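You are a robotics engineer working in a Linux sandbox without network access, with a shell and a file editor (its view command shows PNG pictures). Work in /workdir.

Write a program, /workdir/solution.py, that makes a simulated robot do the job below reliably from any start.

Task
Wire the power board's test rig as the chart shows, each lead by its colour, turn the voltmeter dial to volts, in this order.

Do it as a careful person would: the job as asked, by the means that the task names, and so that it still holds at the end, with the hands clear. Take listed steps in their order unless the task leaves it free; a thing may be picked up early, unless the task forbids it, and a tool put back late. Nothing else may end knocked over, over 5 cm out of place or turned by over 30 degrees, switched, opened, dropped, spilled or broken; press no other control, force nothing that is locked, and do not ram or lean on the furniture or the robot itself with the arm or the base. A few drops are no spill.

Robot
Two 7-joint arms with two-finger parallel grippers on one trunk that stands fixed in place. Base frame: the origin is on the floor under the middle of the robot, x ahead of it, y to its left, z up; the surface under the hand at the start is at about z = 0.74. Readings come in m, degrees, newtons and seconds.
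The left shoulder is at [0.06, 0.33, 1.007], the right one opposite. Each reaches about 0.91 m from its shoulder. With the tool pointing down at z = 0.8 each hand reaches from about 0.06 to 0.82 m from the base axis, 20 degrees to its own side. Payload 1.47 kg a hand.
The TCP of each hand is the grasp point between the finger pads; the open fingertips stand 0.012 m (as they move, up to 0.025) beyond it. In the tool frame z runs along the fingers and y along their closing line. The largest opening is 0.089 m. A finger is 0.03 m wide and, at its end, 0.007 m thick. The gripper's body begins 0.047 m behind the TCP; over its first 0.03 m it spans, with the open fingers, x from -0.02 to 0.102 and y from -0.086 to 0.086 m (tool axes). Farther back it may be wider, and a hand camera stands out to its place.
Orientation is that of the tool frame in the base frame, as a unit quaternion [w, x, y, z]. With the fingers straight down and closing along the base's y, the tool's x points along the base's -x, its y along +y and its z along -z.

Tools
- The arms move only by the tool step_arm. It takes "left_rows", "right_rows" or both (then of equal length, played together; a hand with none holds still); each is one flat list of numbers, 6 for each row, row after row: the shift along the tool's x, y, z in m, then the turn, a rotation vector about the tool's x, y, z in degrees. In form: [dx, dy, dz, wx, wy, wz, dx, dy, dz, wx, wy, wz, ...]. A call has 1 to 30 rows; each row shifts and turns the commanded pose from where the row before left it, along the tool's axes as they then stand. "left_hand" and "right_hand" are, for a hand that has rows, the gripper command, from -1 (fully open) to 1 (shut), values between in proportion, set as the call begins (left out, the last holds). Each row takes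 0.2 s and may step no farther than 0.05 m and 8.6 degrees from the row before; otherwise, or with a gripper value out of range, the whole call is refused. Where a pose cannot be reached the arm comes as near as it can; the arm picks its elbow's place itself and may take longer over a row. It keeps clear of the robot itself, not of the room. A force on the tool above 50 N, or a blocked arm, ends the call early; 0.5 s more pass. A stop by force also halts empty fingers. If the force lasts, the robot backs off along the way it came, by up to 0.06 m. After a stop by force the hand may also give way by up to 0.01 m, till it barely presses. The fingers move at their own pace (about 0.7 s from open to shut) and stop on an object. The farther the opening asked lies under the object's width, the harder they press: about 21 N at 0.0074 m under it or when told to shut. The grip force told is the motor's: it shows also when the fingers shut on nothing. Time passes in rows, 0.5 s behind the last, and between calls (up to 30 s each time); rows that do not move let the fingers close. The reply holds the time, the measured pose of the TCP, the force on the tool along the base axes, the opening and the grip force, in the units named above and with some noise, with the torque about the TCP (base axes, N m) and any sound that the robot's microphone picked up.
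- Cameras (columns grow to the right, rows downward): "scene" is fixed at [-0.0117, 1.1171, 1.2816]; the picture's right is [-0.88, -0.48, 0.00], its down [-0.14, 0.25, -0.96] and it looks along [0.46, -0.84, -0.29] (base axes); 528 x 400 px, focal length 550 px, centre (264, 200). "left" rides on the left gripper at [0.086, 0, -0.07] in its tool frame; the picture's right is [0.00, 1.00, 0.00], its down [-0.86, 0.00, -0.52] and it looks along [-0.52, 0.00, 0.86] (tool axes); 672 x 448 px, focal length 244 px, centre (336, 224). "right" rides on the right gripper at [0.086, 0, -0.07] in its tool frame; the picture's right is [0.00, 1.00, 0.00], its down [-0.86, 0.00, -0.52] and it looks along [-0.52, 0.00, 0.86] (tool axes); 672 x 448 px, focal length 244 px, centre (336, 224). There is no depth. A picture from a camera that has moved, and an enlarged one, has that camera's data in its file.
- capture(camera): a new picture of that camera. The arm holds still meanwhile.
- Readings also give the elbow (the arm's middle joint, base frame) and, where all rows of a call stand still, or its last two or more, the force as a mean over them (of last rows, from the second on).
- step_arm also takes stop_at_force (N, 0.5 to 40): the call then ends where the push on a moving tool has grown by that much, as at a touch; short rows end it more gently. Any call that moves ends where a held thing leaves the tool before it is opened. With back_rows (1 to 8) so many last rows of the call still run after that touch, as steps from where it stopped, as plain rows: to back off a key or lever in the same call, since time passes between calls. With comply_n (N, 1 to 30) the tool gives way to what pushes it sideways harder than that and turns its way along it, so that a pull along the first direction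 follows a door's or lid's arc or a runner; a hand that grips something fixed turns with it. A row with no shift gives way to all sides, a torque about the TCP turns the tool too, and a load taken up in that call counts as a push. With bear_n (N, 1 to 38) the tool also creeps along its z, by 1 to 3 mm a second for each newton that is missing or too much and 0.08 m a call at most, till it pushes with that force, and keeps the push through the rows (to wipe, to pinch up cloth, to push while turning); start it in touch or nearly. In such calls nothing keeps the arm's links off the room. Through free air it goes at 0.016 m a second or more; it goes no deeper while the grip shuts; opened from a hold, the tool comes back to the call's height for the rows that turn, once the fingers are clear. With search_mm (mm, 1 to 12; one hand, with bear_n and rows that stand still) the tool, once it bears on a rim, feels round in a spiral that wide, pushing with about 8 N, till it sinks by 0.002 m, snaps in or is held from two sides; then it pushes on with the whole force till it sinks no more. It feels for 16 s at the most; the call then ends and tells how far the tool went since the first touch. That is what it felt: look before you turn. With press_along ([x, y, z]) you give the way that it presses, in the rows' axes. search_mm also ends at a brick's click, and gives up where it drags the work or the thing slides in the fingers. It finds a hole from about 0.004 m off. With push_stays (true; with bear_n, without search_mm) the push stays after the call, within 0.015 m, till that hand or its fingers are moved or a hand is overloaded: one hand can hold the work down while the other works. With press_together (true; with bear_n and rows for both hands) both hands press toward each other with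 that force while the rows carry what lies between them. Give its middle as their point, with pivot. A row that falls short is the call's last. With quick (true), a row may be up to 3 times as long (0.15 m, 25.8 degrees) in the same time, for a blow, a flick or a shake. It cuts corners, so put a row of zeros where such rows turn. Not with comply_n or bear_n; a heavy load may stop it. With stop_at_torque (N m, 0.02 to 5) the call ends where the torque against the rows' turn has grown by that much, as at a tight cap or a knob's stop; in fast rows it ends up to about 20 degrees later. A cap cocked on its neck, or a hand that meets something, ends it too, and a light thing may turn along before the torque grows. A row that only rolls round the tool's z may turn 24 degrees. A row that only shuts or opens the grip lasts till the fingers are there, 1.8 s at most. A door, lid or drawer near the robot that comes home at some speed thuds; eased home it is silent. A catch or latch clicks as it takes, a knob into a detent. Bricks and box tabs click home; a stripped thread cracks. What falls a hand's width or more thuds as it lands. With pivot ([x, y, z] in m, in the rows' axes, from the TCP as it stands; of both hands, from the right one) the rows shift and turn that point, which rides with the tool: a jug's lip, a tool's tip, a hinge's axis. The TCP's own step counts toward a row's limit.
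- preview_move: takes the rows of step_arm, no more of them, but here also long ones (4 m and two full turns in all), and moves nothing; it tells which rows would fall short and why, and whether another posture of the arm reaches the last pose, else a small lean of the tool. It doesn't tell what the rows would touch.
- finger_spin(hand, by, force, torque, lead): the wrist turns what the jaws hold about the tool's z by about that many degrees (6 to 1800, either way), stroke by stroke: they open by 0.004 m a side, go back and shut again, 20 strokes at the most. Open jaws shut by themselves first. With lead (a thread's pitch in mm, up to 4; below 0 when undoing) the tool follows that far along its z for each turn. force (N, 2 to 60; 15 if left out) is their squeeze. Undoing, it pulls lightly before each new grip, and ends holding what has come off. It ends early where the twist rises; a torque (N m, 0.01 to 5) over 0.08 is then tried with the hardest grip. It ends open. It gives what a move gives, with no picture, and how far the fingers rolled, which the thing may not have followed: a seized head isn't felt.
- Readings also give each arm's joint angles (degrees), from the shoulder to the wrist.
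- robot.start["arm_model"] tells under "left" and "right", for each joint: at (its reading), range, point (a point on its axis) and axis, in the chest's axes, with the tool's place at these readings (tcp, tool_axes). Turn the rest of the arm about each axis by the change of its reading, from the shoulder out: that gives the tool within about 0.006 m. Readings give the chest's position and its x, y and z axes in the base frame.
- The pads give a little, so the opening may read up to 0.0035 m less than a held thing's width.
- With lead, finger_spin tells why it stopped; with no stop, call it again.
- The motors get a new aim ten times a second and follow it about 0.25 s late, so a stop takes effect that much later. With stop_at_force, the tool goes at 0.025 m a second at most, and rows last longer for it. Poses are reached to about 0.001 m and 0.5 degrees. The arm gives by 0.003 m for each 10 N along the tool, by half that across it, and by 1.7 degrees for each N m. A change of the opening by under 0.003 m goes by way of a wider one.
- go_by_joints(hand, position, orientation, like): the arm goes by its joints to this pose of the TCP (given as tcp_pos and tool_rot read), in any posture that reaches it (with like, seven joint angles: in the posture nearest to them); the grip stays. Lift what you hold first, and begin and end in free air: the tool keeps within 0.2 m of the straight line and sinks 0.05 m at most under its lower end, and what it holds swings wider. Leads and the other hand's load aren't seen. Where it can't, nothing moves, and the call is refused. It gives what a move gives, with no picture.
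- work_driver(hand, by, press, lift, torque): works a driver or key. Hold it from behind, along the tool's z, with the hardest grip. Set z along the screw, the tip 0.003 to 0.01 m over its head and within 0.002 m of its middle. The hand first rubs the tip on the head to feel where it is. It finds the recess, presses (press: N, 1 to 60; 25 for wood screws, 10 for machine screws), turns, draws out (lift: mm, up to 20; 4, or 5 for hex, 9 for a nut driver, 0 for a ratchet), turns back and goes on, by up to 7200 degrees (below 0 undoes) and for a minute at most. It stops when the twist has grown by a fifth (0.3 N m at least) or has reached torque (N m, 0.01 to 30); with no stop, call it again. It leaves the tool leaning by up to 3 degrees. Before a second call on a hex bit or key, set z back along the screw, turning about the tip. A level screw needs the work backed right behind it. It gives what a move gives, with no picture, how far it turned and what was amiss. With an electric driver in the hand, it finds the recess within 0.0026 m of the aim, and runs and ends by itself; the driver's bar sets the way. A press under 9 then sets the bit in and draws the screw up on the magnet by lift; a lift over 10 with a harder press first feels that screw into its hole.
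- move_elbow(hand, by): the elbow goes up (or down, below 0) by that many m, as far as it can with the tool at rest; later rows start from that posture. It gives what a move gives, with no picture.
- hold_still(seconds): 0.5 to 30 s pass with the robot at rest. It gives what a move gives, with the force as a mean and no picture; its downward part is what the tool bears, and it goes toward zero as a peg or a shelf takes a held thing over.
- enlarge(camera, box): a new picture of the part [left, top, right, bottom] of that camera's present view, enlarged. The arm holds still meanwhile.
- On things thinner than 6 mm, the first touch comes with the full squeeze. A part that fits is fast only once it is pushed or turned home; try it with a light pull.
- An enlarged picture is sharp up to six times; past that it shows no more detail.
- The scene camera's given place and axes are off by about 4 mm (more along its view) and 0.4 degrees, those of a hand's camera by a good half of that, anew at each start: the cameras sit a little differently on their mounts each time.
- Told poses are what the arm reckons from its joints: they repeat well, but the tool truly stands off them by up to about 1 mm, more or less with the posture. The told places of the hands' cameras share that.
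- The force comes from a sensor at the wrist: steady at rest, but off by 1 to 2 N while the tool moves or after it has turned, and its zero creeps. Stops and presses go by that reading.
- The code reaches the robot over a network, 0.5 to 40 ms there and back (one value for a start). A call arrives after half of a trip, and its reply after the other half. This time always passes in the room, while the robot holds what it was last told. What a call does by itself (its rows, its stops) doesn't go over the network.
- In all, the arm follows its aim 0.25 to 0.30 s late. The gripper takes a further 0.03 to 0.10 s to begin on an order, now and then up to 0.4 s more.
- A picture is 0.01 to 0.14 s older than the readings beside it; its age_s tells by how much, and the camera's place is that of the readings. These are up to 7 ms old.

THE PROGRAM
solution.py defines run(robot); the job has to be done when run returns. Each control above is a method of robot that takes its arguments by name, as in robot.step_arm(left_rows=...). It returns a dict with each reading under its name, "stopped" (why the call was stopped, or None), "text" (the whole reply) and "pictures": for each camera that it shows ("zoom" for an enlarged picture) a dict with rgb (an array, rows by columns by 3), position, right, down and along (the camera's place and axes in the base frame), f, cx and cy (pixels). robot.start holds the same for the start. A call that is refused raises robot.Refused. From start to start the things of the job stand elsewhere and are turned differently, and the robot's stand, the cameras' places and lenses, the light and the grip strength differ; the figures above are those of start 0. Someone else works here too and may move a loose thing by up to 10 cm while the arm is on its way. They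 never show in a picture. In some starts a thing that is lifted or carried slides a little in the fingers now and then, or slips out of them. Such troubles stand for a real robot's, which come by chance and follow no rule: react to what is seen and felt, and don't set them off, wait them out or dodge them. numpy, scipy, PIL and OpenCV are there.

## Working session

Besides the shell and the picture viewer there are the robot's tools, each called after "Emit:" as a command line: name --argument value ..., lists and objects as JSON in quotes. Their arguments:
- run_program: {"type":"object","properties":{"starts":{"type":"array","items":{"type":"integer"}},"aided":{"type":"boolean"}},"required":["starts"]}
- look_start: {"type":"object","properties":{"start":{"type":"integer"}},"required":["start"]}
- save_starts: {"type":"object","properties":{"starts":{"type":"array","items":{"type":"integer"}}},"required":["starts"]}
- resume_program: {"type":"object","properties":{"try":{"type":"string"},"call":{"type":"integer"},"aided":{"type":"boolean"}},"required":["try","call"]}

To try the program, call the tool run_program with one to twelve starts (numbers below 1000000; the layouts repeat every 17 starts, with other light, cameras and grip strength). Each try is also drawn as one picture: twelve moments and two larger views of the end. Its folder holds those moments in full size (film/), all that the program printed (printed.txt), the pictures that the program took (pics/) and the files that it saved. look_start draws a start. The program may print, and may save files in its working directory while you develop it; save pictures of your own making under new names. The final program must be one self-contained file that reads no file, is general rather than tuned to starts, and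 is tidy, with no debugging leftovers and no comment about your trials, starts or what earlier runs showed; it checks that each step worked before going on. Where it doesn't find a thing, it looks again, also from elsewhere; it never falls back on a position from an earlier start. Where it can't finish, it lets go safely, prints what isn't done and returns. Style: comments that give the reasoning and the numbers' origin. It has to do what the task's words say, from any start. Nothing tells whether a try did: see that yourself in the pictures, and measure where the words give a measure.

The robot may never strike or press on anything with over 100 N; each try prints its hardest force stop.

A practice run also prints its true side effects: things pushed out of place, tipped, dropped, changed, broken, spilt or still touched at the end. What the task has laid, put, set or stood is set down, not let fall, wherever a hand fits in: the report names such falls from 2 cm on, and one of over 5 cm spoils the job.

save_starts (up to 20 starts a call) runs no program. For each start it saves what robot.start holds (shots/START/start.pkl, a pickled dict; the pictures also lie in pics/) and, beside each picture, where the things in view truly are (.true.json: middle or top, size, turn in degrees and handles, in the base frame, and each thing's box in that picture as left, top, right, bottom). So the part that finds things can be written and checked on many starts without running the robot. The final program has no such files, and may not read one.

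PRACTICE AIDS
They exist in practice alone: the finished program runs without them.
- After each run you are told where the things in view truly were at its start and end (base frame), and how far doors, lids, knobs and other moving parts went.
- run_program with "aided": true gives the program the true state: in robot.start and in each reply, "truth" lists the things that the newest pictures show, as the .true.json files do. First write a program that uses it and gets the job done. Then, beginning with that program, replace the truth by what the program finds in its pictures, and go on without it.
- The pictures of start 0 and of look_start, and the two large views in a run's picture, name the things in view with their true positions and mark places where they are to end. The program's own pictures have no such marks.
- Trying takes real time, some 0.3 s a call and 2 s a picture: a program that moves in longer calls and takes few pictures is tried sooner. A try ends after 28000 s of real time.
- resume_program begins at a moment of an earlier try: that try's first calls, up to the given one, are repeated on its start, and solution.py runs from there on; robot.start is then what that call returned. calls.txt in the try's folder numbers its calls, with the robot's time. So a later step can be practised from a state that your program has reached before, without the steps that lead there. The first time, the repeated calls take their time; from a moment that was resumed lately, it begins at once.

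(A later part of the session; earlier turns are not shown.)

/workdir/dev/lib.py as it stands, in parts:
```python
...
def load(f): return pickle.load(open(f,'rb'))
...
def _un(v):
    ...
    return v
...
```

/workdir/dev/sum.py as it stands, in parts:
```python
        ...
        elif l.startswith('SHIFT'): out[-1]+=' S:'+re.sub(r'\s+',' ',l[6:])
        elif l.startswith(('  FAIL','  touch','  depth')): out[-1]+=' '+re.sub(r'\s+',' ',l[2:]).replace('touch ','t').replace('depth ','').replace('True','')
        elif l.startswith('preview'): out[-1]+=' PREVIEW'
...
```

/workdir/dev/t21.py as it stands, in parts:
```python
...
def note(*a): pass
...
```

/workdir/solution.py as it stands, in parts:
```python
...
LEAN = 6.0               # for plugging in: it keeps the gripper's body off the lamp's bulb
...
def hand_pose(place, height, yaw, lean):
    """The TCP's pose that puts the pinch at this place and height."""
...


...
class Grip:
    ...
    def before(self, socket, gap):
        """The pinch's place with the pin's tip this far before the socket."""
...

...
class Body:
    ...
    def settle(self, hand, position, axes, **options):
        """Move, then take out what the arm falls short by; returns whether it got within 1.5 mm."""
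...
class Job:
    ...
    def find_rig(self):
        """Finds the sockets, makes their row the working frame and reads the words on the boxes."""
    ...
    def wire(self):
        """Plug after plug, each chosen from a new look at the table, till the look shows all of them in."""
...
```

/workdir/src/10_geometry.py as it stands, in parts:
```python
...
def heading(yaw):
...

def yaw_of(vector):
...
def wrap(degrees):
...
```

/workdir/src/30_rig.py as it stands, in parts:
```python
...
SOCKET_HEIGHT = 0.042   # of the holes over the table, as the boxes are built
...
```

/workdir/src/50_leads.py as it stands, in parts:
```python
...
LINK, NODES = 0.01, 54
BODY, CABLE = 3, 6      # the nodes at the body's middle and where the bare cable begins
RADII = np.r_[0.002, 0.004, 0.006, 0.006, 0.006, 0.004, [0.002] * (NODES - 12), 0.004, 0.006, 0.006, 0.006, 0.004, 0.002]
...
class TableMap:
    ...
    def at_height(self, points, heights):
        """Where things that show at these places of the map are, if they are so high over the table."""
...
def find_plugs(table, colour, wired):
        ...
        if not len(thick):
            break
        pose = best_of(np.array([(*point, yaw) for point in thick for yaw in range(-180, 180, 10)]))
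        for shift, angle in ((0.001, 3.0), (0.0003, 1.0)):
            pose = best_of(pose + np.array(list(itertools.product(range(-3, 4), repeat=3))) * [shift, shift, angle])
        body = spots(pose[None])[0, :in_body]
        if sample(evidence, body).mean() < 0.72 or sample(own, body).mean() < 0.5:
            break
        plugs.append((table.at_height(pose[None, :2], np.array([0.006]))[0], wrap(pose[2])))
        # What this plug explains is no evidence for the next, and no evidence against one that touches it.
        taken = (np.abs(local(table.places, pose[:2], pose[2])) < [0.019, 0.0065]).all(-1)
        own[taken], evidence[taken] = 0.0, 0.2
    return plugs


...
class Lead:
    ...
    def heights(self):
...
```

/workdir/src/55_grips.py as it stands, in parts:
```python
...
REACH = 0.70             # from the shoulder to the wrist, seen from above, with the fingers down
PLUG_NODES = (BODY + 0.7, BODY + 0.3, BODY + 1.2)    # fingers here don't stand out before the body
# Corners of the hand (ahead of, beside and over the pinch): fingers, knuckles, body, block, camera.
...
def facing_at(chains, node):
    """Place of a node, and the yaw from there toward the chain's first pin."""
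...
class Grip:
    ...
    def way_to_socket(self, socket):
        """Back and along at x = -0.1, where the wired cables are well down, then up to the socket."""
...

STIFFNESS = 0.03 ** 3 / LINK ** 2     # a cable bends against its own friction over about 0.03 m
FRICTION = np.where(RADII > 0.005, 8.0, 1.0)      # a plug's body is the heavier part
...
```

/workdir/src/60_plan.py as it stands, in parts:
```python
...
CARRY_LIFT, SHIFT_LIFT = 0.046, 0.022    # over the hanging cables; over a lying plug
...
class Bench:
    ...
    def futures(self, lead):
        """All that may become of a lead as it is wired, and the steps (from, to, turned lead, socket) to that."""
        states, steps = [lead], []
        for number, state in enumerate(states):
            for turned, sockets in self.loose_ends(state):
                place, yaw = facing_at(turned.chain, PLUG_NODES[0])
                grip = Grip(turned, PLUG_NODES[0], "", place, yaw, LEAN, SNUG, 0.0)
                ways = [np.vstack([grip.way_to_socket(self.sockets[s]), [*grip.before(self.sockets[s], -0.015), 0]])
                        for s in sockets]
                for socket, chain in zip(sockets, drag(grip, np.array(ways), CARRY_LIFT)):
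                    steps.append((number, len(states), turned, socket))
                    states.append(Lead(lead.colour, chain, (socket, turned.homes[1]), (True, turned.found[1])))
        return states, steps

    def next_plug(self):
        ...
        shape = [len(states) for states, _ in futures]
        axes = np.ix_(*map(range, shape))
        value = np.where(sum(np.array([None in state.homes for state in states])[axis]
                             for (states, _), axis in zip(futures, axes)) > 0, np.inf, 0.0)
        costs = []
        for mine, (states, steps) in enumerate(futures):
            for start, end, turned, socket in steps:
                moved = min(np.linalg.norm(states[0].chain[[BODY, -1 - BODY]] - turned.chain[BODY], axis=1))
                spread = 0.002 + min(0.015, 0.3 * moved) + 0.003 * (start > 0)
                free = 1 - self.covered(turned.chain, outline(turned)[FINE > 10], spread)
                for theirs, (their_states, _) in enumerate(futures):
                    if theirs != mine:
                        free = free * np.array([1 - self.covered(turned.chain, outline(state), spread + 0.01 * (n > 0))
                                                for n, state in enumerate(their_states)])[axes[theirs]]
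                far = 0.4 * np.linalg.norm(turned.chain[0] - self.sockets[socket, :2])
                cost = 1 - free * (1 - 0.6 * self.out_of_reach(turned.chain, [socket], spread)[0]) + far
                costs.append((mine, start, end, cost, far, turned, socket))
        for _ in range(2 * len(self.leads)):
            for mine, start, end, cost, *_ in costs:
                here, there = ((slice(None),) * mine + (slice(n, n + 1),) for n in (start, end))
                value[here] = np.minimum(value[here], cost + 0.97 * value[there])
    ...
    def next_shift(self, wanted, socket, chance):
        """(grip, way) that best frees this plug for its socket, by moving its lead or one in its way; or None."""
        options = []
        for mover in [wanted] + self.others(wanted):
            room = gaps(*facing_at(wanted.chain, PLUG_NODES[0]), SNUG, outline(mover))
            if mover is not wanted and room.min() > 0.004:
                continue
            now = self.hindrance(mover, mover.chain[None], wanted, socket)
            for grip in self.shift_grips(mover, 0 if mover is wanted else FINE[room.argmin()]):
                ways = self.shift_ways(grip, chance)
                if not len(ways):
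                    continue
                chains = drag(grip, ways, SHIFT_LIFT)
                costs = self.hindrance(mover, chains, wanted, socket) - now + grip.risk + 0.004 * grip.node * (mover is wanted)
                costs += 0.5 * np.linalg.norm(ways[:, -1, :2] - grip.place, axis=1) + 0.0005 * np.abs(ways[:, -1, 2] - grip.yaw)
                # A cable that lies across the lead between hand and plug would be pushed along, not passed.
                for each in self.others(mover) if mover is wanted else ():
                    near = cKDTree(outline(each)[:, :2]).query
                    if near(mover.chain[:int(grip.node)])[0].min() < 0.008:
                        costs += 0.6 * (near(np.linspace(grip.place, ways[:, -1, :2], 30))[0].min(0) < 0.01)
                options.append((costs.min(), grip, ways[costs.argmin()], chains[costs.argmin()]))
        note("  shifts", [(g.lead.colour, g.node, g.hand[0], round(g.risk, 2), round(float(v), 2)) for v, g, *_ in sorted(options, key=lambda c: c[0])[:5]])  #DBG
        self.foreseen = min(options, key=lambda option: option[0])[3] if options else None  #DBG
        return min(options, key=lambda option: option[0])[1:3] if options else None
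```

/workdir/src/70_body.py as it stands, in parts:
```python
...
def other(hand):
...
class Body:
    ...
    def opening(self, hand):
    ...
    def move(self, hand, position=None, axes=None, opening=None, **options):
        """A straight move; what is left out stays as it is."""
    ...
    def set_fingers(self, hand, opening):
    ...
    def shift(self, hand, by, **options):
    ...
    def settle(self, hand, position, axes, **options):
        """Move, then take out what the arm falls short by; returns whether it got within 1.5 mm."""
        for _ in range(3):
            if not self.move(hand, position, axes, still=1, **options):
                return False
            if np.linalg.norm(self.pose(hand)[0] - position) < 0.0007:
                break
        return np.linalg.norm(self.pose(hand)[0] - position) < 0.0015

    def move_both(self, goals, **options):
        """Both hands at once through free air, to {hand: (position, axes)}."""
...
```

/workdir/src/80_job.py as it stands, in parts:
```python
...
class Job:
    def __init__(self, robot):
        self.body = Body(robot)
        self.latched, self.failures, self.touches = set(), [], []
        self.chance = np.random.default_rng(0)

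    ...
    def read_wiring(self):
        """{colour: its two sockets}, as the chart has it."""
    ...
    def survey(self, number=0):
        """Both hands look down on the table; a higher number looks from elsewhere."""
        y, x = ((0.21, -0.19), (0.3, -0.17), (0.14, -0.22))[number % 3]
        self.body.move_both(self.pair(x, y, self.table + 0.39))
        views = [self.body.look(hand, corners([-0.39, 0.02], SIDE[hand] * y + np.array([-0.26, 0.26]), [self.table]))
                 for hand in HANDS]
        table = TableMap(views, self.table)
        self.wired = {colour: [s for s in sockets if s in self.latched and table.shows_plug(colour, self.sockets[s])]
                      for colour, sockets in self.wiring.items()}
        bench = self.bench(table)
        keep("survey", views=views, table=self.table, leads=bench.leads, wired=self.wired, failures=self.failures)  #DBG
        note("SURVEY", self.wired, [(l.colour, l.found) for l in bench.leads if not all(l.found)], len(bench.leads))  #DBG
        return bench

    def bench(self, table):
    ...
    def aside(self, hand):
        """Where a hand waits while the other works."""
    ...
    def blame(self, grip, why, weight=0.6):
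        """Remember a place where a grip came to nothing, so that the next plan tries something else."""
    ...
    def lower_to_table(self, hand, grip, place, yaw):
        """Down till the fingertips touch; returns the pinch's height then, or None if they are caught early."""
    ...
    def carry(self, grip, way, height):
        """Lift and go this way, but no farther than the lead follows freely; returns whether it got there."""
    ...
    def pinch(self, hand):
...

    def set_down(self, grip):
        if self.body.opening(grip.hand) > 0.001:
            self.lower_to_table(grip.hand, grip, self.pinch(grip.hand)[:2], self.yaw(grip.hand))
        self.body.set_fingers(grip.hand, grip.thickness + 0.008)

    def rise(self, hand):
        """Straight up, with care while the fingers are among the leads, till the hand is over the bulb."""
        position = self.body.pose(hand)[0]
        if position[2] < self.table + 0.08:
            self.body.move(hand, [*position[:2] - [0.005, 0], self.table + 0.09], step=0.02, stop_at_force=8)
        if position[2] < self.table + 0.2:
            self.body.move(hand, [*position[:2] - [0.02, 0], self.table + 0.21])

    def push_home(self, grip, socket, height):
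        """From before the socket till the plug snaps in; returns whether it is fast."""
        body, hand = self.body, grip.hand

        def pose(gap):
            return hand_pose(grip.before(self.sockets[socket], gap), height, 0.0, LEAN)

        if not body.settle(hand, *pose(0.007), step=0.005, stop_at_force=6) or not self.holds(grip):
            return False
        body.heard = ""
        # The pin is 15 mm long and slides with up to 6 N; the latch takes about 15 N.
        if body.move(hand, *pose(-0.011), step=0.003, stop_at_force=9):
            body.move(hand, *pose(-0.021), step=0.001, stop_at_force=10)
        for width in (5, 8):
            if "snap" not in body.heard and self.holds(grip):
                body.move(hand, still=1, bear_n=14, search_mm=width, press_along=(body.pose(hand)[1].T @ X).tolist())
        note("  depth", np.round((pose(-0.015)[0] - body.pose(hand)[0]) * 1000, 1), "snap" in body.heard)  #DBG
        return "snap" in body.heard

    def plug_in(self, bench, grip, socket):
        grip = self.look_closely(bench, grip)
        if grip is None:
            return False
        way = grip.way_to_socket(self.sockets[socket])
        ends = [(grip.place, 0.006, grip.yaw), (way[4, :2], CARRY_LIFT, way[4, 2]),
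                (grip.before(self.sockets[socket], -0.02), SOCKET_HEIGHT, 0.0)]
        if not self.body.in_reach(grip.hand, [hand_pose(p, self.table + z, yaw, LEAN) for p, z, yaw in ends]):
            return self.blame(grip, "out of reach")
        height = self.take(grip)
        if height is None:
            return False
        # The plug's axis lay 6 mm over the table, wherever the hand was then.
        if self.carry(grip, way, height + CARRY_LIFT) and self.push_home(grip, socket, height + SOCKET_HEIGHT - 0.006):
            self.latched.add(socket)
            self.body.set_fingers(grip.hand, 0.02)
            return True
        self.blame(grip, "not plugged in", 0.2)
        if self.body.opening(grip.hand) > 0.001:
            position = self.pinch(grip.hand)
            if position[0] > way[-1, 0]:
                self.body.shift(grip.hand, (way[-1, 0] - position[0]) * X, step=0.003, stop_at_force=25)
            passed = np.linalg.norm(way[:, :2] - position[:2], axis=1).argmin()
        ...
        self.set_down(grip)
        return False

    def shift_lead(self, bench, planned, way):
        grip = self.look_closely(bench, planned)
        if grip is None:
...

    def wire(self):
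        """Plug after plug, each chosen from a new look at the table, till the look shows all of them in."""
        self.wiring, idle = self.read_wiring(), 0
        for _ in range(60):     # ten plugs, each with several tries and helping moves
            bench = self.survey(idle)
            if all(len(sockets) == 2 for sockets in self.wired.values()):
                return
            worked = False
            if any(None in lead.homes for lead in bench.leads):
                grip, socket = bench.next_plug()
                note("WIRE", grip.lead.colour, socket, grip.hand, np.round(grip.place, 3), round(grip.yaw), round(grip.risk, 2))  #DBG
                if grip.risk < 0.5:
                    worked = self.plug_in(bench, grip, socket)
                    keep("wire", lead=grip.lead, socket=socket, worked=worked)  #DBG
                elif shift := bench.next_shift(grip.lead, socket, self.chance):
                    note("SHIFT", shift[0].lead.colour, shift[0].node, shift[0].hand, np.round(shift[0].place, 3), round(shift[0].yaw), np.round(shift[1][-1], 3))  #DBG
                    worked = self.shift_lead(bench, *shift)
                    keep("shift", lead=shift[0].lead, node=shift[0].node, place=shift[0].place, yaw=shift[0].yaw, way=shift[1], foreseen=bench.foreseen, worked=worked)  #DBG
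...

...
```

View /tmp/a.png

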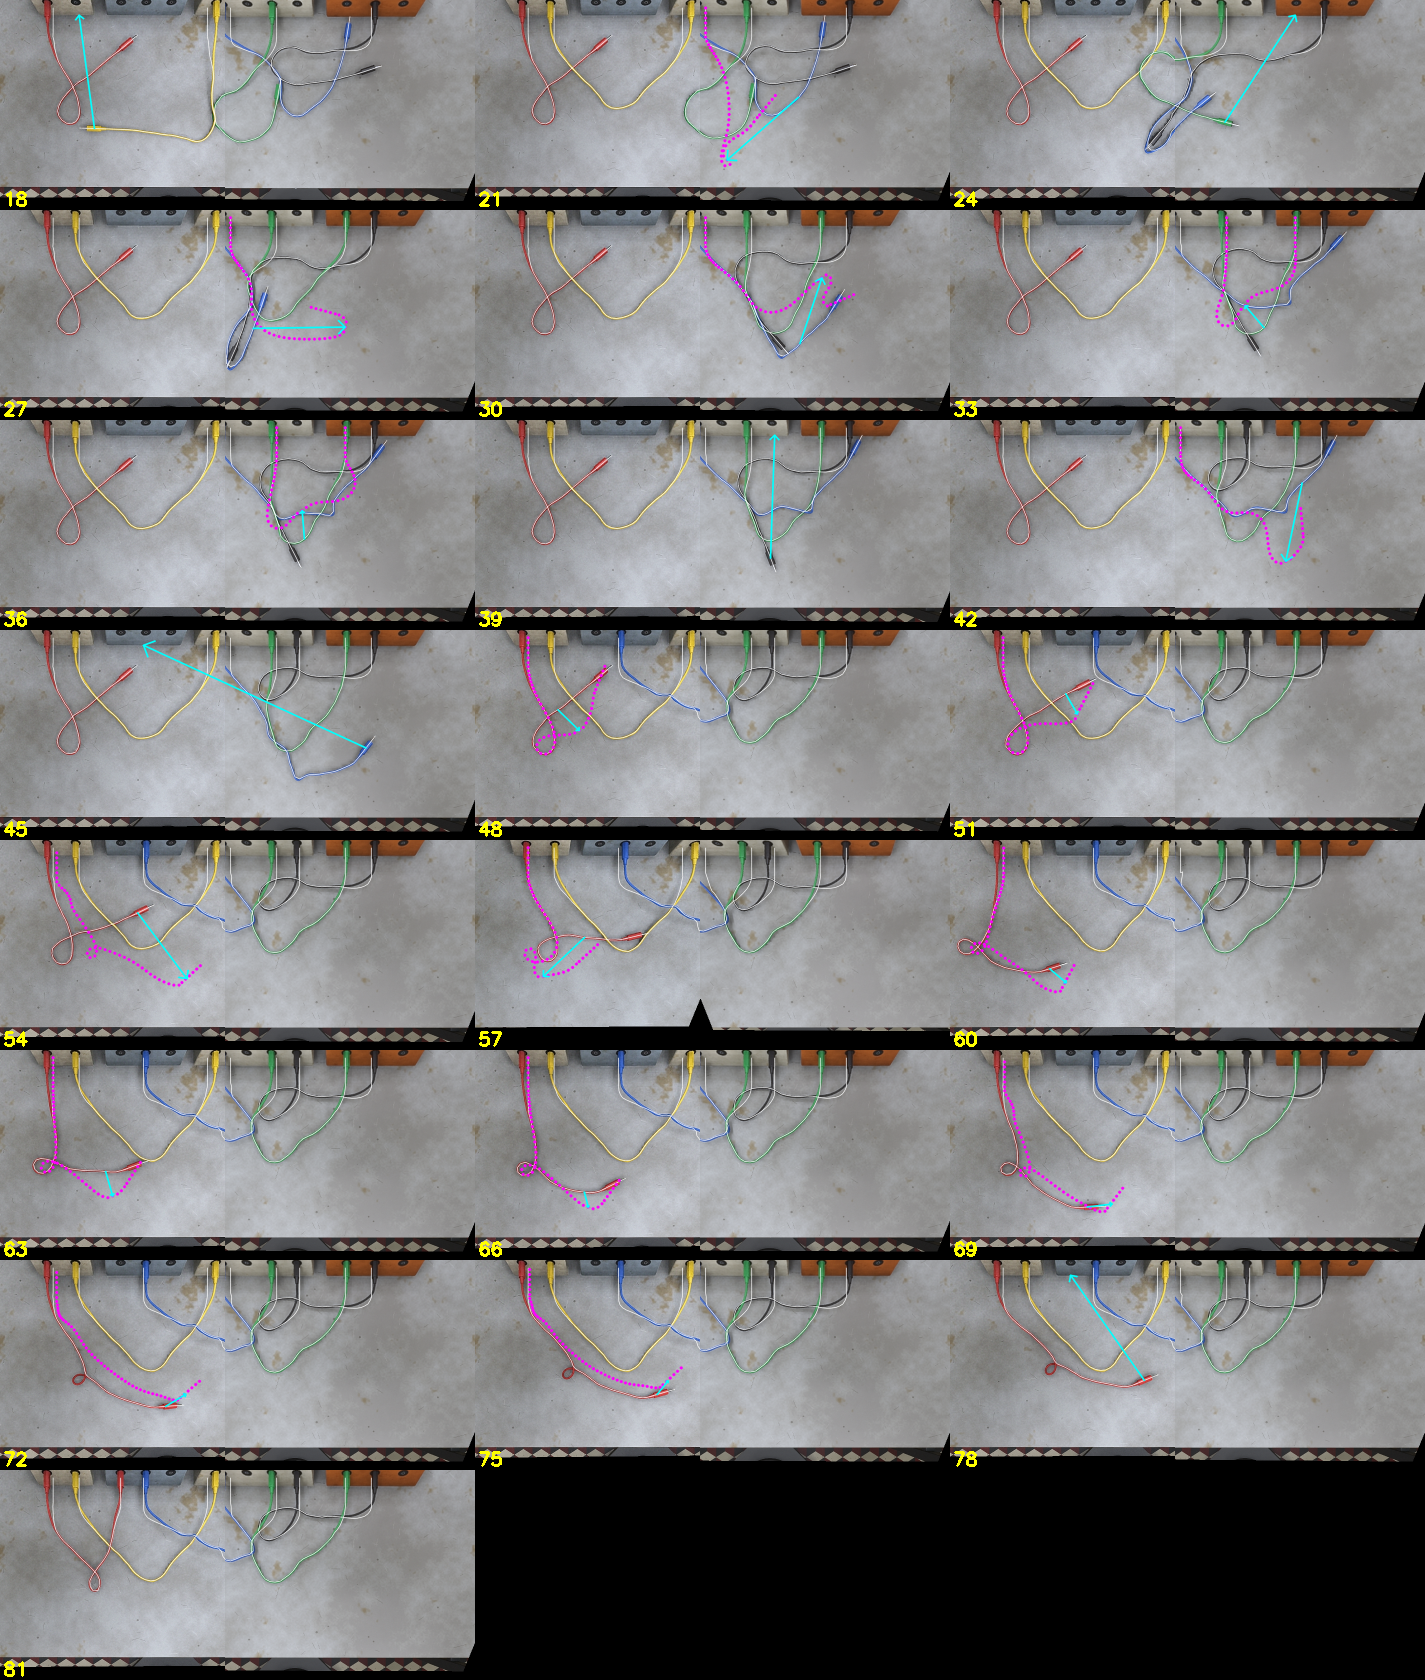

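```bash
cd /workdir && cat > dev/exp1.py <<'EOF'


def _push(self, grip, socket, height):
    body, hand = self.body, grip.hand
    pose = lambda gap: hand_pose(grip.before(self.sockets[socket], gap), height, 0.0, LEAN)
    body.settle(hand, *pose(0.004), step=0.005, stop_at_force=6)
    d = body.pose(hand)[1].T @ X
    def step(mm, tag):
        r = body.robot.step_arm(**{hand + "_rows": [*(d * mm / 1000), 0, 0, 0] + [0.0] * 12}); body.readings.update(r)
        t = body.robot.capture(camera=hand)["truth"]
        c = max((q for q in t if q["name"] == grip.lead.colour + " test plug"), key=lambda q: q["centre"][2])
        print(tag, round((body.pose(hand)[0] - pose(-0.015)[0])[0] * 1000, 1), r[hand + "_contact_force"], c["centre"], "snap" in r["text"], r["stopped"] or "", [l for l in r["text"].split("\n") if "heard" in l])
        return r
    step(6, "in"); step(6, "in")
    for i in range(16):
        r = step(1, "in")
        if r[hand + "_contact_force"][0] < -24: break
    for i in range(22):
        r = step(-1.2, "out")
    for i in range(22):
        r = step(1.2, "in2")
        if r[hand + "_contact_force"][0] < -22: break
    raise SystemExit


def run(robot):
    Job.push_home = _push
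    job = Job(robot)
    job.find_rig()
    try: job.wire()
    except SystemExit: pass
EOF
cat src/*.py dev/exp1.py > solution.py
```

```text
(no output)
```

Emit:
run_program --starts '[0]' --aided true

```text
start 0: the program ran to its end; ended at 121 s after 160 calls; force stops 0; side effects: rig yellow a is still touched; picture: runs/011_start0/film.png
truly, at the start (base frame, m): red test lead middle [0.413, 0.193, 0.743]; red test plug middle [0.544, 0.2, 0.746], turned 81.0 degrees; red test plug middle [0.535, 0.145, 0.746], turned 81.0 degrees; yellow test lead middle [0.39, 0.316, 0.743]; yellow test plug middle [0.52, 0.319, 0.746], turned 79.0 degrees; yellow test plug middle [0.509, 0.264, 0.746], turned 79.0 degrees; blue test lead middle [0.37, -0.143, 0.743]; blue test plug middle [0.499, -0.117, 0.746], turned 93.0 degrees; blue test plug middle [0.496, -0.173, 0.746], turned 90.0 degrees; green test lead middle [0.331, -0.107, 0.744]; green test plug middle [0.432, -0.024, 0.746], turned 124.0 degrees; green test plug middle [0.434, -0.038, 0.746], turned 128.0 degrees; black test lead middle [0.404, -0.258, 0.743]; black test plug middle [0.527, -0.302, 0.746], turned 58.0 degrees; black test plug middle [0.498, -0.35, 0.746], turned 58.0 degrees; voltmeter dial middle [0.635, -0.285, 0.848], turned to 0.0 degrees (shut 0.0, open 120.0)
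truly, at the end (base frame, m): red test lead middle [0.413, 0.193, 0.743]; red test plug middle [0.544, 0.2, 0.746], turned 81.0 degrees; red test plug middle [0.535, 0.145, 0.746], turned 81.0 degrees; yellow test lead middle [0.433, 0.331, 0.751]; yellow test plug middle [0.583, 0.324, 0.782], turned 90.0 degrees; yellow test plug middle [0.514, 0.26, 0.746], turned 82.0 degrees; blue test lead middle [0.37, -0.143, 0.743]; blue test plug middle [0.499, -0.117, 0.746], turned 93.0 degrees; blue test plug middle [0.496, -0.173, 0.746], turned 90.0 degrees; green test lead middle [0.331, -0.107, 0.744]; green test plug middle [0.432, -0.024, 0.746], turned 124.0 degrees; green test plug middle [0.434, -0.038, 0.746], turned 128.0 degrees; black test lead middle [0.404, -0.258, 0.743]; black test plug middle [0.527, -0.302, 0.746], turned 58.0 degrees; black test plug middle [0.498, -0.35, 0.746], turned 58.0 degrees; voltmeter dial middle [0.635, -0.285, 0.848], turned to 0.0 degrees (shut 0.0, open 120.0)
truly, parts that move: voltmeter dial turns from 0 (shut) to 120 (open) degrees: 0 at the start, 0 to 0 on the way, 0 at the end
.324, 0.781] False  []
out 3.0 [-6.6, 0.5, -0.4] [0.583, 0.324, 0.781] False  []
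out 3.0 [-4.1, 0.1, 0.4] [0.583, 0.324, 0.781] False  []
out 2.9 [-0.2, 0.2, -3.7] [0.583, 0.324, 0.781] False  []
out 2.8 [0.8, -0.4, -3.1] [0.583, 0.324, 0.781] False  []
out 2.7 [5.4, 0.2, -5.0] [0.583, 0.324, 0.781] False  []
out 2.5 [7.4, 0.5, -5.8] [0.583, 0.324, 0.782] False  []
out 2.4 [8.1, -0.4, -6.0] [0.583, 0.324, 0.782] False  []
out 1.6 [9.1, -0.5, -5.8] [0.582, 0.324, 0.782] False  []
out 0.5 [9.0, -0.8, -5.9] [0.581, 0.324, 0.782] False  []
out -0.5 [9.4, -1.1, -5.9] [0.58, 0.324, 0.782] False  []
out -4.5 [3.2, -0.2, -2.5] [0.576, 0.324, 0.783] False  []
out -5.9 [3.3, 0.5, -2.7] [0.574, 0.324, 0.783] False  []
out -8.2 [0.8, 0.3, -1.3] [0.572, 0.324, 0.783] False  ['heard: pop']
out -9.7 [0.3, 0.0, -0.4] [0.57, 0.325, 0.782] False  []
out -10.9 [0.2, -0.1, -0.5] [0.569, 0.324, 0.782] False  []
out -12.3 [-0.1, -0.1, -0.1] [0.568, 0.324, 0.782] False  []
out -13.2 [0.4, -0.3, -0.1] [0.567, 0.324, 0.782] False  []
out -14.6 [0.4, -0.2, -0.3] [0.566, 0.324, 0.782] False  []
out -15.4 [0.3, 0.0, -0.2] [0.565, 0.324, 0.782] False  []
out -16.6 [0.2, -0.3, 0.0] [0.564, 0.324, 0.782] False  []
in2 -15.8 [0.3, -0.2, -0.3] [0.564, 0.325, 0.782] False  []
in2 -14.4 [0.1, -0.5, -0.1] [0.566, 0.324, 0.782] False  []
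in2 -13.6 [0.2, -0.3, -0.4] [0.567, 0.325, 0.782] False  []
in2 -11.9 [0.0, -0.2, 0.1] [0.568, 0.324, 0.782] False  []
in2 -11.3 [0.2, -0.4, -0.1] [0.569, 0.325, 0.782] False  []
in2 -9.9 [-0.1, -0.3, 0.3] [0.57, 0.324, 0.782] False  []
in2 -9.7 [-3.0, 0.3, 1.3] [0.57, 0.324, 0.782] False  []
in2 -9.5 [-5.0, 0.0, 2.4] [0.571, 0.324, 0.782] False  []
in2 -7.1 [-2.7, 0.2, 1.6] [0.573, 0.324, 0.782] False  []
in2 -5.8 [-2.7, -0.1, 1.4] [0.574, 0.324, 0.782] False  []
in2 -4.5 [-2.7, -0.2, 1.6] [0.576, 0.324, 0.782] False  []
in2 -4.2 [-3.3, 0.7, 1.5] [0.576, 0.324, 0.782] False  []
in2 -3.4 [-5.7, 0.2, 2.4] [0.577, 0.324, 0.782] False  []
in2 -2.4 [-6.3, 0.7, 2.3] [0.578, 0.324, 0.782] False  []
in2 -2.0 [-9.0, 1.1, 3.8] [0.578, 0.324, 0.782] False  []
in2 -1.6 [-10.0, 0.7, 3.6] [0.578, 0.324, 0.782] False  []
in2 -1.5 [-10.2, 0.7, 2.6] [0.578, 0.324, 0.782] False  []
in2 0.6 [-8.7, 0.9, 1.9] [0.58, 0.324, 0.782] False  []
in2 1.7 [-8.6, 0.3, 2.3] [0.582, 0.324, 0.782] True  ['heard: snap']
in2 3.3 [-10.2, 1.0, 3.1] [0.583, 0.324, 0.782] False  []
in2 3.3 [-10.4, 0.9, 3.0] [0.583, 0.324, 0.782] False  []
in2 3.4 [-13.4, 1.3, 4.6] [0.583, 0.324, 0.782] False  []
```

```bash
cd /workdir && python - <<'EOF'
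p='src/55_grips.py'; s=open(p).read()
a=s.index('STIFFNESS =')
s=s[:a]+'''BENDING_LENGTH = 0.05    # over which the cable bends against its own friction
PLUG_FRICTION = 3.0      # of a body's node, in those of a cable's node
SET_SHARE = 0.5          # of a bend that the cable has taken on for good
AIR = 0.45


def drag(grip, ways, lift, let_go):
    """The lead's chain after the hand has gone each of these ways: a rod sliding with dry friction.

    The unknowns are the links' angles and the held node's place, so the rod can't stretch. In each stage
    it moves so that friction's work and the bending energy are least together (reweighted least squares)."""
    lead, node, nodes = grip.lead, int(round(grip.node)), np.arange(NODES)
    links = np.diff(lead.chain, axis=0)
    lengths, first = np.linalg.norm(links, axis=1)[:, None], np.r_[lead.chain[node], np.unwrap(np.radians(yaw_of(links)))]
    spans = np.column_stack([np.ones((NODES, 2)), (nodes[:-1] < nodes[:, None]) * 1.0 - (nodes[:-1] < node)])
    joints, rigid = np.diff(np.eye(NODES + 1)[2:], axis=0), RADII[1:-1] > 0.003
    stiffness = np.where(rigid, 300, 1) * BENDING_LENGTH ** 3 / LINK ** 2
    bending, at_rest = (joints.T * stiffness) @ joints, (joints @ first * np.where(rigid, 1, SET_SHARE) * stiffness) @ joints
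    wired = (nodes < CABLE) & (lead.homes[0] is not None) | (nodes[::-1] < CABLE) & (lead.homes[1] is not None)
    ways = np.concatenate([np.zeros((len(ways), 1, 3)), ways - [*grip.place, grip.yaw]], 1)
    ways = np.stack([ways[:, :-1] + share * np.diff(ways, axis=1) for share in (0.5, 1.0)], 2).reshape(len(ways), -1, 3)
    state, chains = np.tile(first, (len(ways), 1)), np.tile(lead.chain, (len(ways), 1, 1))
    for stage in range(ways.shape[1] + 3 * let_go):
        holding, moved = stage < ways.shape[1], ways[:, min(stage, ways.shape[1] - 1)]
        held = holding * np.r_[1e9, 1e9, 1e3 * np.isin(nodes[:-1], (node - 1, node))]
        aim = first + np.column_stack([moved[:, :2], np.radians(moved[:, [2] * (NODES - 1)])])
        in_air = holding & (np.abs(nodes - node) * LINK < AIR * np.sqrt(lift)) | (lead.heights() > 0.007)
        friction = np.where(in_air, 0.03, np.where(RADII > 0.005, PLUG_FRICTION, 1.0))
        before, slips = np.where(wired[:, None], lead.chain, chains), np.full(chains.shape[:2], 0.005)
        for _ in range(5):
            steps = heading(np.degrees(state[:, 2:])) * lengths
            sideways = np.concatenate([np.tile(np.eye(2), (len(ways), 1, 1)), steps[..., ::-1] * [-1, 1]], 1)
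            pulls = spans.T * np.where(wired, 2e5, friction / np.maximum(slips, 0.0005))[:, None]
            slope = (pulls @ (chains - before) * sideways).sum(2) + state @ bending - at_rest + held * (state - aim)
            curvature = pulls @ spans * (sideways @ np.swapaxes(sideways, 1, 2)) + bending + np.diag(held)
            change = np.linalg.solve(curvature, slope[..., None])[..., 0]
            state = state - change / np.maximum(np.abs(change).max(1, keepdims=True) / 0.6, 1)
            chains = state[:, None, :2] + spans[:, 2:] @ (heading(np.degrees(state[:, 2:])) * lengths)
            slips = np.linalg.norm(chains - before, axis=2)
    return chains
'''
s=s.replace("PLUG_NODES = (BODY + 0.7, BODY + 0.3, BODY + 1.2)","PLUG_NODES = (BODY + 0.6, BODY + 1.2)")
open(p,'w').write(s)
p='src/60_plan.py'; s=open(p).read()
s=s.replace("drag(grip, np.array(ways), CARRY_LIFT)","drag(grip, np.array(ways), CARRY_LIFT, False)").replace("drag(grip, ways, SHIFT_LIFT)","drag(grip, ways, SHIFT_LIFT, True)")
open(p,'w').write(s)
EOF
cat > dev/fit.py <<'EOF'
exec(open('dev/lib.py').read())
cases=[]
for pat in sys.argv[1:]:
  for d in sorted(glob.glob('runs/'+pat)):
    fs=sorted(glob.glob(d+'/k*.pkl')); R=_un(load([f for f in fs if 'rig' in f][0]))
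    for i,f in enumerate(fs[:-1]):
        if not('wire' in f or 'shift' in f) or 'survey' not in fs[i+1]: continue
        O=_un(load(f))
        if not O['worked']: continue
        after=[l for l in _un({'l':load(fs[i+1])['leads']})['l'] if l.colour==O['lead'].colour]
        if not after or not all(after[0].found): continue
        l=O['lead']
        if 'wire' in f:
            pl,yaw=facing_at(l.chain,3.6); g=Grip(l,3.6,'',pl,yaw,6,.02,0); so=R['sockets'][O['socket']]
            cases.append(('w' if l.homes[1] is None else 'W',g,np.vstack([g.way_to_socket(so),[*g.before(so,-.015),0]])[None],CARRY_LIFT,False,after[0].chain))
        else: cases.append(('s',Grip(l,O['node'],'',O['place'],O['yaw'],0,.02,0),O['way'][None],SHIFT_LIFT,True,after[0].chain))
def errs():
    out=[]
    for k,g,w,lift,go,real in cases:
        c=drag(g,w,lift,go)[0]; real=min((real,real[::-1]),key=lambda r:np.linalg.norm(r-c,axis=1).mean())
        e=np.linalg.norm(real-c,axis=1)
        ends=[n for n,h in ((0,g.lead.homes[0] is None and k=='s'),(1,g.lead.homes[1] is None)) if h]
        pe=[(e[[3,-4][n]],abs(wrap(facing_at([c,c[::-1]][n],3)[1]-facing_at([real,real[::-1]][n],3)[1]))) for n in ends] or [(0,0)]
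        out.append((e.mean(),*np.max(pe,0)))
    return np.array(out)*[1000,1000,1]
K=np.array([c[0] for c in cases]); print({k:int((K==k).sum()) for k in 'wWs'})
res=[]
for BENDING_LENGTH,PLUG_FRICTION,SET_SHARE,AIR in itertools.product((.03,.045,.06,.08),(1.5,4,10),(0,.5,.9),(.3,.55)):
    E=errs(); r=[np.mean(np.minimum(E[K==k],[40,60,60]),0).round().astype(int).tolist() for k in 'wWs']
    res.append((r[0][0]+r[1][0]+r[2][0]+.5*(r[0][1]+r[2][1])+.3*(r[0][2]+r[2][2]),BENDING_LENGTH,PLUG_FRICTION,SET_SHARE,AIR,r))
res.sort()
for r in res[:10]+res[-3:]+[r for r in res if r[1:4]==(.03,10,0)]: print(r)
EOF
export OMP_NUM_THREADS=1; time python dev/fit.py '010_*'
```

```text
{'w': 15, 'W': 15, 's': 20}
(79.0, 0.08, 1.5, 0.9, 0.55, [[24, 21, 15], [15, 0, 0], [14, 16, 10]])
(79.8, 0.08, 1.5, 0.9, 0.3, [[24, 21, 15], [15, 0, 0], [14, 17, 11]])
(81.3, 0.08, 4, 0.9, 0.55, [[24, 22, 15], [15, 0, 0], [14, 19, 11]])
(84.1, 0.08, 4, 0.9, 0.3, [[24, 22, 15], [15, 0, 0], [15, 22, 12]])
(85.2, 0.08, 10, 0.9, 0.55, [[24, 23, 15], [15, 0, 0], [15, 22, 14]])
(87.8, 0.08, 10, 0.9, 0.3, [[24, 23, 15], [15, 0, 0], [15, 26, 16]])
(88.4, 0.08, 1.5, 0.5, 0.55, [[26, 24, 15], [16, 0, 0], [16, 17, 18]])
(89.7, 0.08, 4, 0.5, 0.55, [[26, 23, 17], [16, 0, 0], [16, 20, 17]])
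(90.2, 0.08, 1.5, 0.5, 0.3, [[26, 24, 16], [16, 0, 0], [17, 18, 18]])
(91.7, 0.08, 4, 0.5, 0.3, [[26, 23, 17], [16, 0, 0], [17, 22, 17]])
(135.6, 0.03, 4, 0.9, 0.55, [[35, 47, 35], [21, 0, 0], [23, 29, 27]])
(135.9, 0.03, 10, 0.5, 0.55, [[35, 46, 34], [21, 0, 0], [23, 30, 29]])
(137.0, 0.03, 10, 0.9, 0.55, [[35, 47, 35], [21, 0, 0], [23, 30, 30]])
(130.4, 0.03, 10, 0, 0.3, [[33, 37, 34], [20, 0, 0], [24, 32, 29]])
(133.6, 0.03, 10, 0, 0.55, [[34, 45, 34], [21, 0, 0], [23, 29, 28]])
real	1m0.905s
user	0m57.779s
sys	0m0.208s
```

```bash
cd /workdir && sed -i 's/itertools.product((.03,.045,.06,.08),(1.5,4,10),(0,.5,.9),(.3,.55))/itertools.product((.08,.11,.15,.2),(1,3,8),(.75,.9,1),(.55,.9))/' dev/fit.py && export OMP_NUM_THREADS=1; python dev/fit.py '010_*'
```

```text
{'w': 15, 'W': 15, 's': 20}
(75.6, 0.11, 8, 0.9, 0.55, [[20, 20, 15], [16, 0, 0], [13, 17, 12]])
(76.6, 0.11, 8, 1, 0.55, [[20, 20, 15], [16, 0, 0], [14, 17, 12]])
(77.9, 0.11, 8, 0.9, 0.9, [[20, 21, 15], [17, 0, 0], [14, 16, 13]])
(78.4, 0.11, 8, 1, 0.9, [[20, 21, 15], [17, 0, 0], [14, 17, 13]])
(78.5, 0.08, 1, 0.9, 0.9, [[23, 21, 14], [15, 0, 0], [14, 17, 11]])
(78.8, 0.08, 3, 0.9, 0.9, [[24, 21, 15], [15, 0, 0], [14, 15, 11]])
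(78.9, 0.08, 3, 1, 0.9, [[23, 21, 15], [15, 0, 0], [14, 16, 13]])
(79.0, 0.11, 8, 0.75, 0.55, [[21, 20, 15], [16, 0, 0], [14, 18, 15]])
(79.3, 0.08, 1, 0.9, 0.55, [[24, 21, 15], [15, 0, 0], [14, 16, 11]])
(79.3, 0.08, 1, 1, 0.55, [[23, 21, 15], [15, 0, 0], [15, 16, 11]])
(145.8, 0.2, 3, 0.75, 0.55, [[36, 54, 35], [19, 0, 0], [27, 43, 16]])
(156.1, 0.2, 1, 0.75, 0.55, [[37, 57, 41], [19, 0, 0], [29, 45, 26]])
(156.1, 0.2, 1, 0.75, 0.9, [[37, 57, 41], [19, 0, 0], [29, 45, 26]])
```

```bash
cd /workdir && python - <<'EOF'
p='src/55_grips.py'; s=open(p).read()
s=s.replace("BENDING_LENGTH = 0.05 ","BENDING_LENGTH = 0.1  ").replace("PLUG_FRICTION = 3.0","PLUG_FRICTION = 5.0").replace("SET_SHARE = 0.5","SET_SHARE = 0.9").replace("AIR = 0.45","AIR = 0.6")
open(p,'w').write(s)
p='src/60_plan.py'; s=open(p).read()
s=s.replace("spread = 0.002 + min(0.015, 0.3 * moved) + 0.003 * (start > 0)","spread = 0.002 + min(0.02, 0.3 * moved) + 0.004 * (start > 0)").replace("spread + 0.01 * (n > 0)","spread + 0.015 * (n > 0)")
open(p,'w').write(s)
p='src/50_leads.py'; s=open(p).read()
s=s.replace('''        plugs.append((table.at_height(pose[None, :2], np.array([0.006]))[0], wrap(pose[2])))
''','''        # Its flanks show at the height of its axis; its front, seen from behind, at that of its top.
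        axis, top = table.at_height(np.tile(pose[:2], (2, 1)), np.array([0.006, 0.012]))
        plugs.append((axis + min(0.0, (top - axis) @ heading(pose[2])) * heading(pose[2]), wrap(pose[2])))
''')
open(p,'w').write(s)
p='src/70_body.py'; s=open(p).read()
s=s.replace('''            if not self.move(hand, position, axes, still=1, **options):
                return False
            if np.linalg.norm(self.pose(hand)[0] - position) < 0.0007:
                break
        return np.linalg.norm(self.pose(hand)[0] - position) < 0.0015''','''            if not self.move(hand, position, axes, still=2, **options):
                return False
            if np.linalg.norm(self.pose(hand)[0] - position) < 0.0008:
                break
        return np.linalg.norm(self.pose(hand)[0] - position) < 0.002''').replace("within 1.5 mm","within 2 mm")
open(p,'w').write(s)

p='src/80_job.py'; s=open(p).read()
s=s.replace("self.latched, self.failures, self.touches = set(), [], []","self.entered, self.failures = {}, []").replace("s in self.latched","s in self.entered")
a=s.index('    def set_down('); b=s.index('    def push_home')
s=s[:a]+'''    def set_down(self, grip):
        if self.body.opening(grip.hand) > 0.001:
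            self.lower_to_table(grip.hand, grip, self.pinch(grip.hand)[:2], self.yaw(grip.hand))
        self.body.set_fingers(grip.hand, 0.02)

    def rise(self, hand):
        """Up and back from the bulb. Just over the leads the fingers open wider, so that no plug sticks between them."""
        body = self.body
        if body.pose(hand)[0][2] < self.table + 0.08:
            body.shift(hand, [-0.006, 0, 0.016], step=0.008, stop_at_force=8)
            body.shift(hand, [-0.012, 0, 0.04], step=0.008, stop_at_force=8, opening=0.032)
        position = body.pose(hand)[0]
        if position[2] < self.table + 0.2:
            body.move(hand, [position[0] - 0.015, position[1], self.table + 0.21])

'''+s[b:]
s=s.replace('''        # The pin is 15 mm long and slides with up to 6 N; the latch takes about 15 N.
        if body.move(hand, *pose(-0.011), step=0.003, stop_at_force=9):
            body.move(hand, *pose(-0.021), step=0.001, stop_at_force=10)
''','''        # The 15 mm pin slides in with up to 6 N, so more is the rim; its last 5 mm take 10 N.
        if body.move(hand, *pose(-0.008), step=0.002, stop_at_force=9):
            body.move(hand, *pose(-0.026), step=0.001, stop_at_force=18)
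''')
a=s.index("        if self.carry(grip, way, height + CARRY_LIFT) and"); b=s.index('    def shift_lead')
s=s[:a]+'''        fast = self.carry(grip, way, height + CARRY_LIFT) and self.push_home(grip, socket, height + SOCKET_HEIGHT - 0.006)
        position = self.pinch(grip.hand)
        if position[0] > grip.before(self.sockets[socket], 0.0)[0]:
            self.entered[socket] = grip.hand, position[1]
        if fast:
            self.body.set_fingers(grip.hand, 0.02)
            return True
        self.blame(grip, "not plugged in", 0.2)
        if self.body.opening(grip.hand) > 0.001:    # back to where it lay, which was free
            if position[0] > way[-1, 0]:
                self.body.shift(grip.hand, (way[-1, 0] - position[0]) * X, step=0.003, stop_at_force=25)
            passed = np.linalg.norm(way[:, :2] - position[:2], axis=1).argmin()
            self.carry(grip, np.vstack([way[:passed][::-1], [*grip.place, grip.yaw]]), height + CARRY_LIFT)
        self.set_down(grip)
        return False

    def press_home(self, socket):
        """Grip a wired plug again and push it to its stop; returns whether it is there.

        Only friction holds the plugs, so moving one lead may have eased another's plug out a little."""
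        body, (hand, y) = self.body, self.entered[socket]
        place = np.array([0.015 - PLUG_NODES[0] * LINK - 0.001, y])
        above = hand_pose(place - [0.03, 0], self.level + 0.06, 0.0, LEAN)
        if body.pose(hand)[0][2] > self.table + 0.2:
            self.rise(other(hand))
            body.move_both({hand: (above[0] + 0.1 * Z, above[1]), other(hand): self.aside(other(hand))})
        for _ in range(3):
            body.move(hand, *above, opening=0.022)
            body.move(hand, *hand_pose(place - [0.007, 0], self.level + 0.014, 0.0, LEAN), step=0.01, stop_at_force=5)
            travel = None
            if body.settle(hand, *hand_pose(place, self.level + 0.001, 0.0, LEAN), step=0.004, stop_at_force=5):
                body.set_fingers(hand, 0.0)
                if body.opening(hand) > 0.009:
                    body.shift(hand, 0.016 * X, step=0.001, stop_at_force=16)
                    travel = self.pinch(hand)[0] - place[0]
                body.set_fingers(hand, 0.02)
            note("  pressed", socket, travel and round(travel * 1000, 1))  #DBG
            body.move(hand, *above, step=0.01, stop_at_force=8)
            if travel is not None and travel < 0.004:    # after a longer way the fingers may have met the box first
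                return True
        return False

'''+s[b:]
s=s.replace('''        self.wiring, idle = self.read_wiring(), 0
''','''        self.wiring, idle, unpressed = self.read_wiring(), 0, None
''').replace('''            if all(len(sockets) == 2 for sockets in self.wired.values()):
                return
            worked = False
            if any(None in lead.homes for lead in bench.leads):
''','''            worked = False
            if all(len(sockets) == 2 for sockets in self.wired.values()):
                if unpressed == []:
                    return
                unpressed = [socket for socket in unpressed or sorted(self.entered, key=self.entered.get)
                             if not self.press_home(socket)]
                worked = not unpressed
            elif any(None in lead.homes for lead in bench.leads):
                unpressed = None
''')
open(p,'w').write(s)
EOF
sed -i "s/'  FAIL','  touch','  depth'/'  FAIL','  touch','  depth','  pressed'/; s/.replace('True','')/.replace('True','').replace('pressed ','p')/" dev/sum.py; sed -i 's/np.round(shift\[1\]\[-1\], 3))/np.round(shift[1][-1] * [1000, 1000, 1]))/; s/np.round(shift\[0\].place, 3)/np.round(shift[0].place * 1000)/' src/80_job.py; dev/build.sh
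```

```text
1514 solution.py
```

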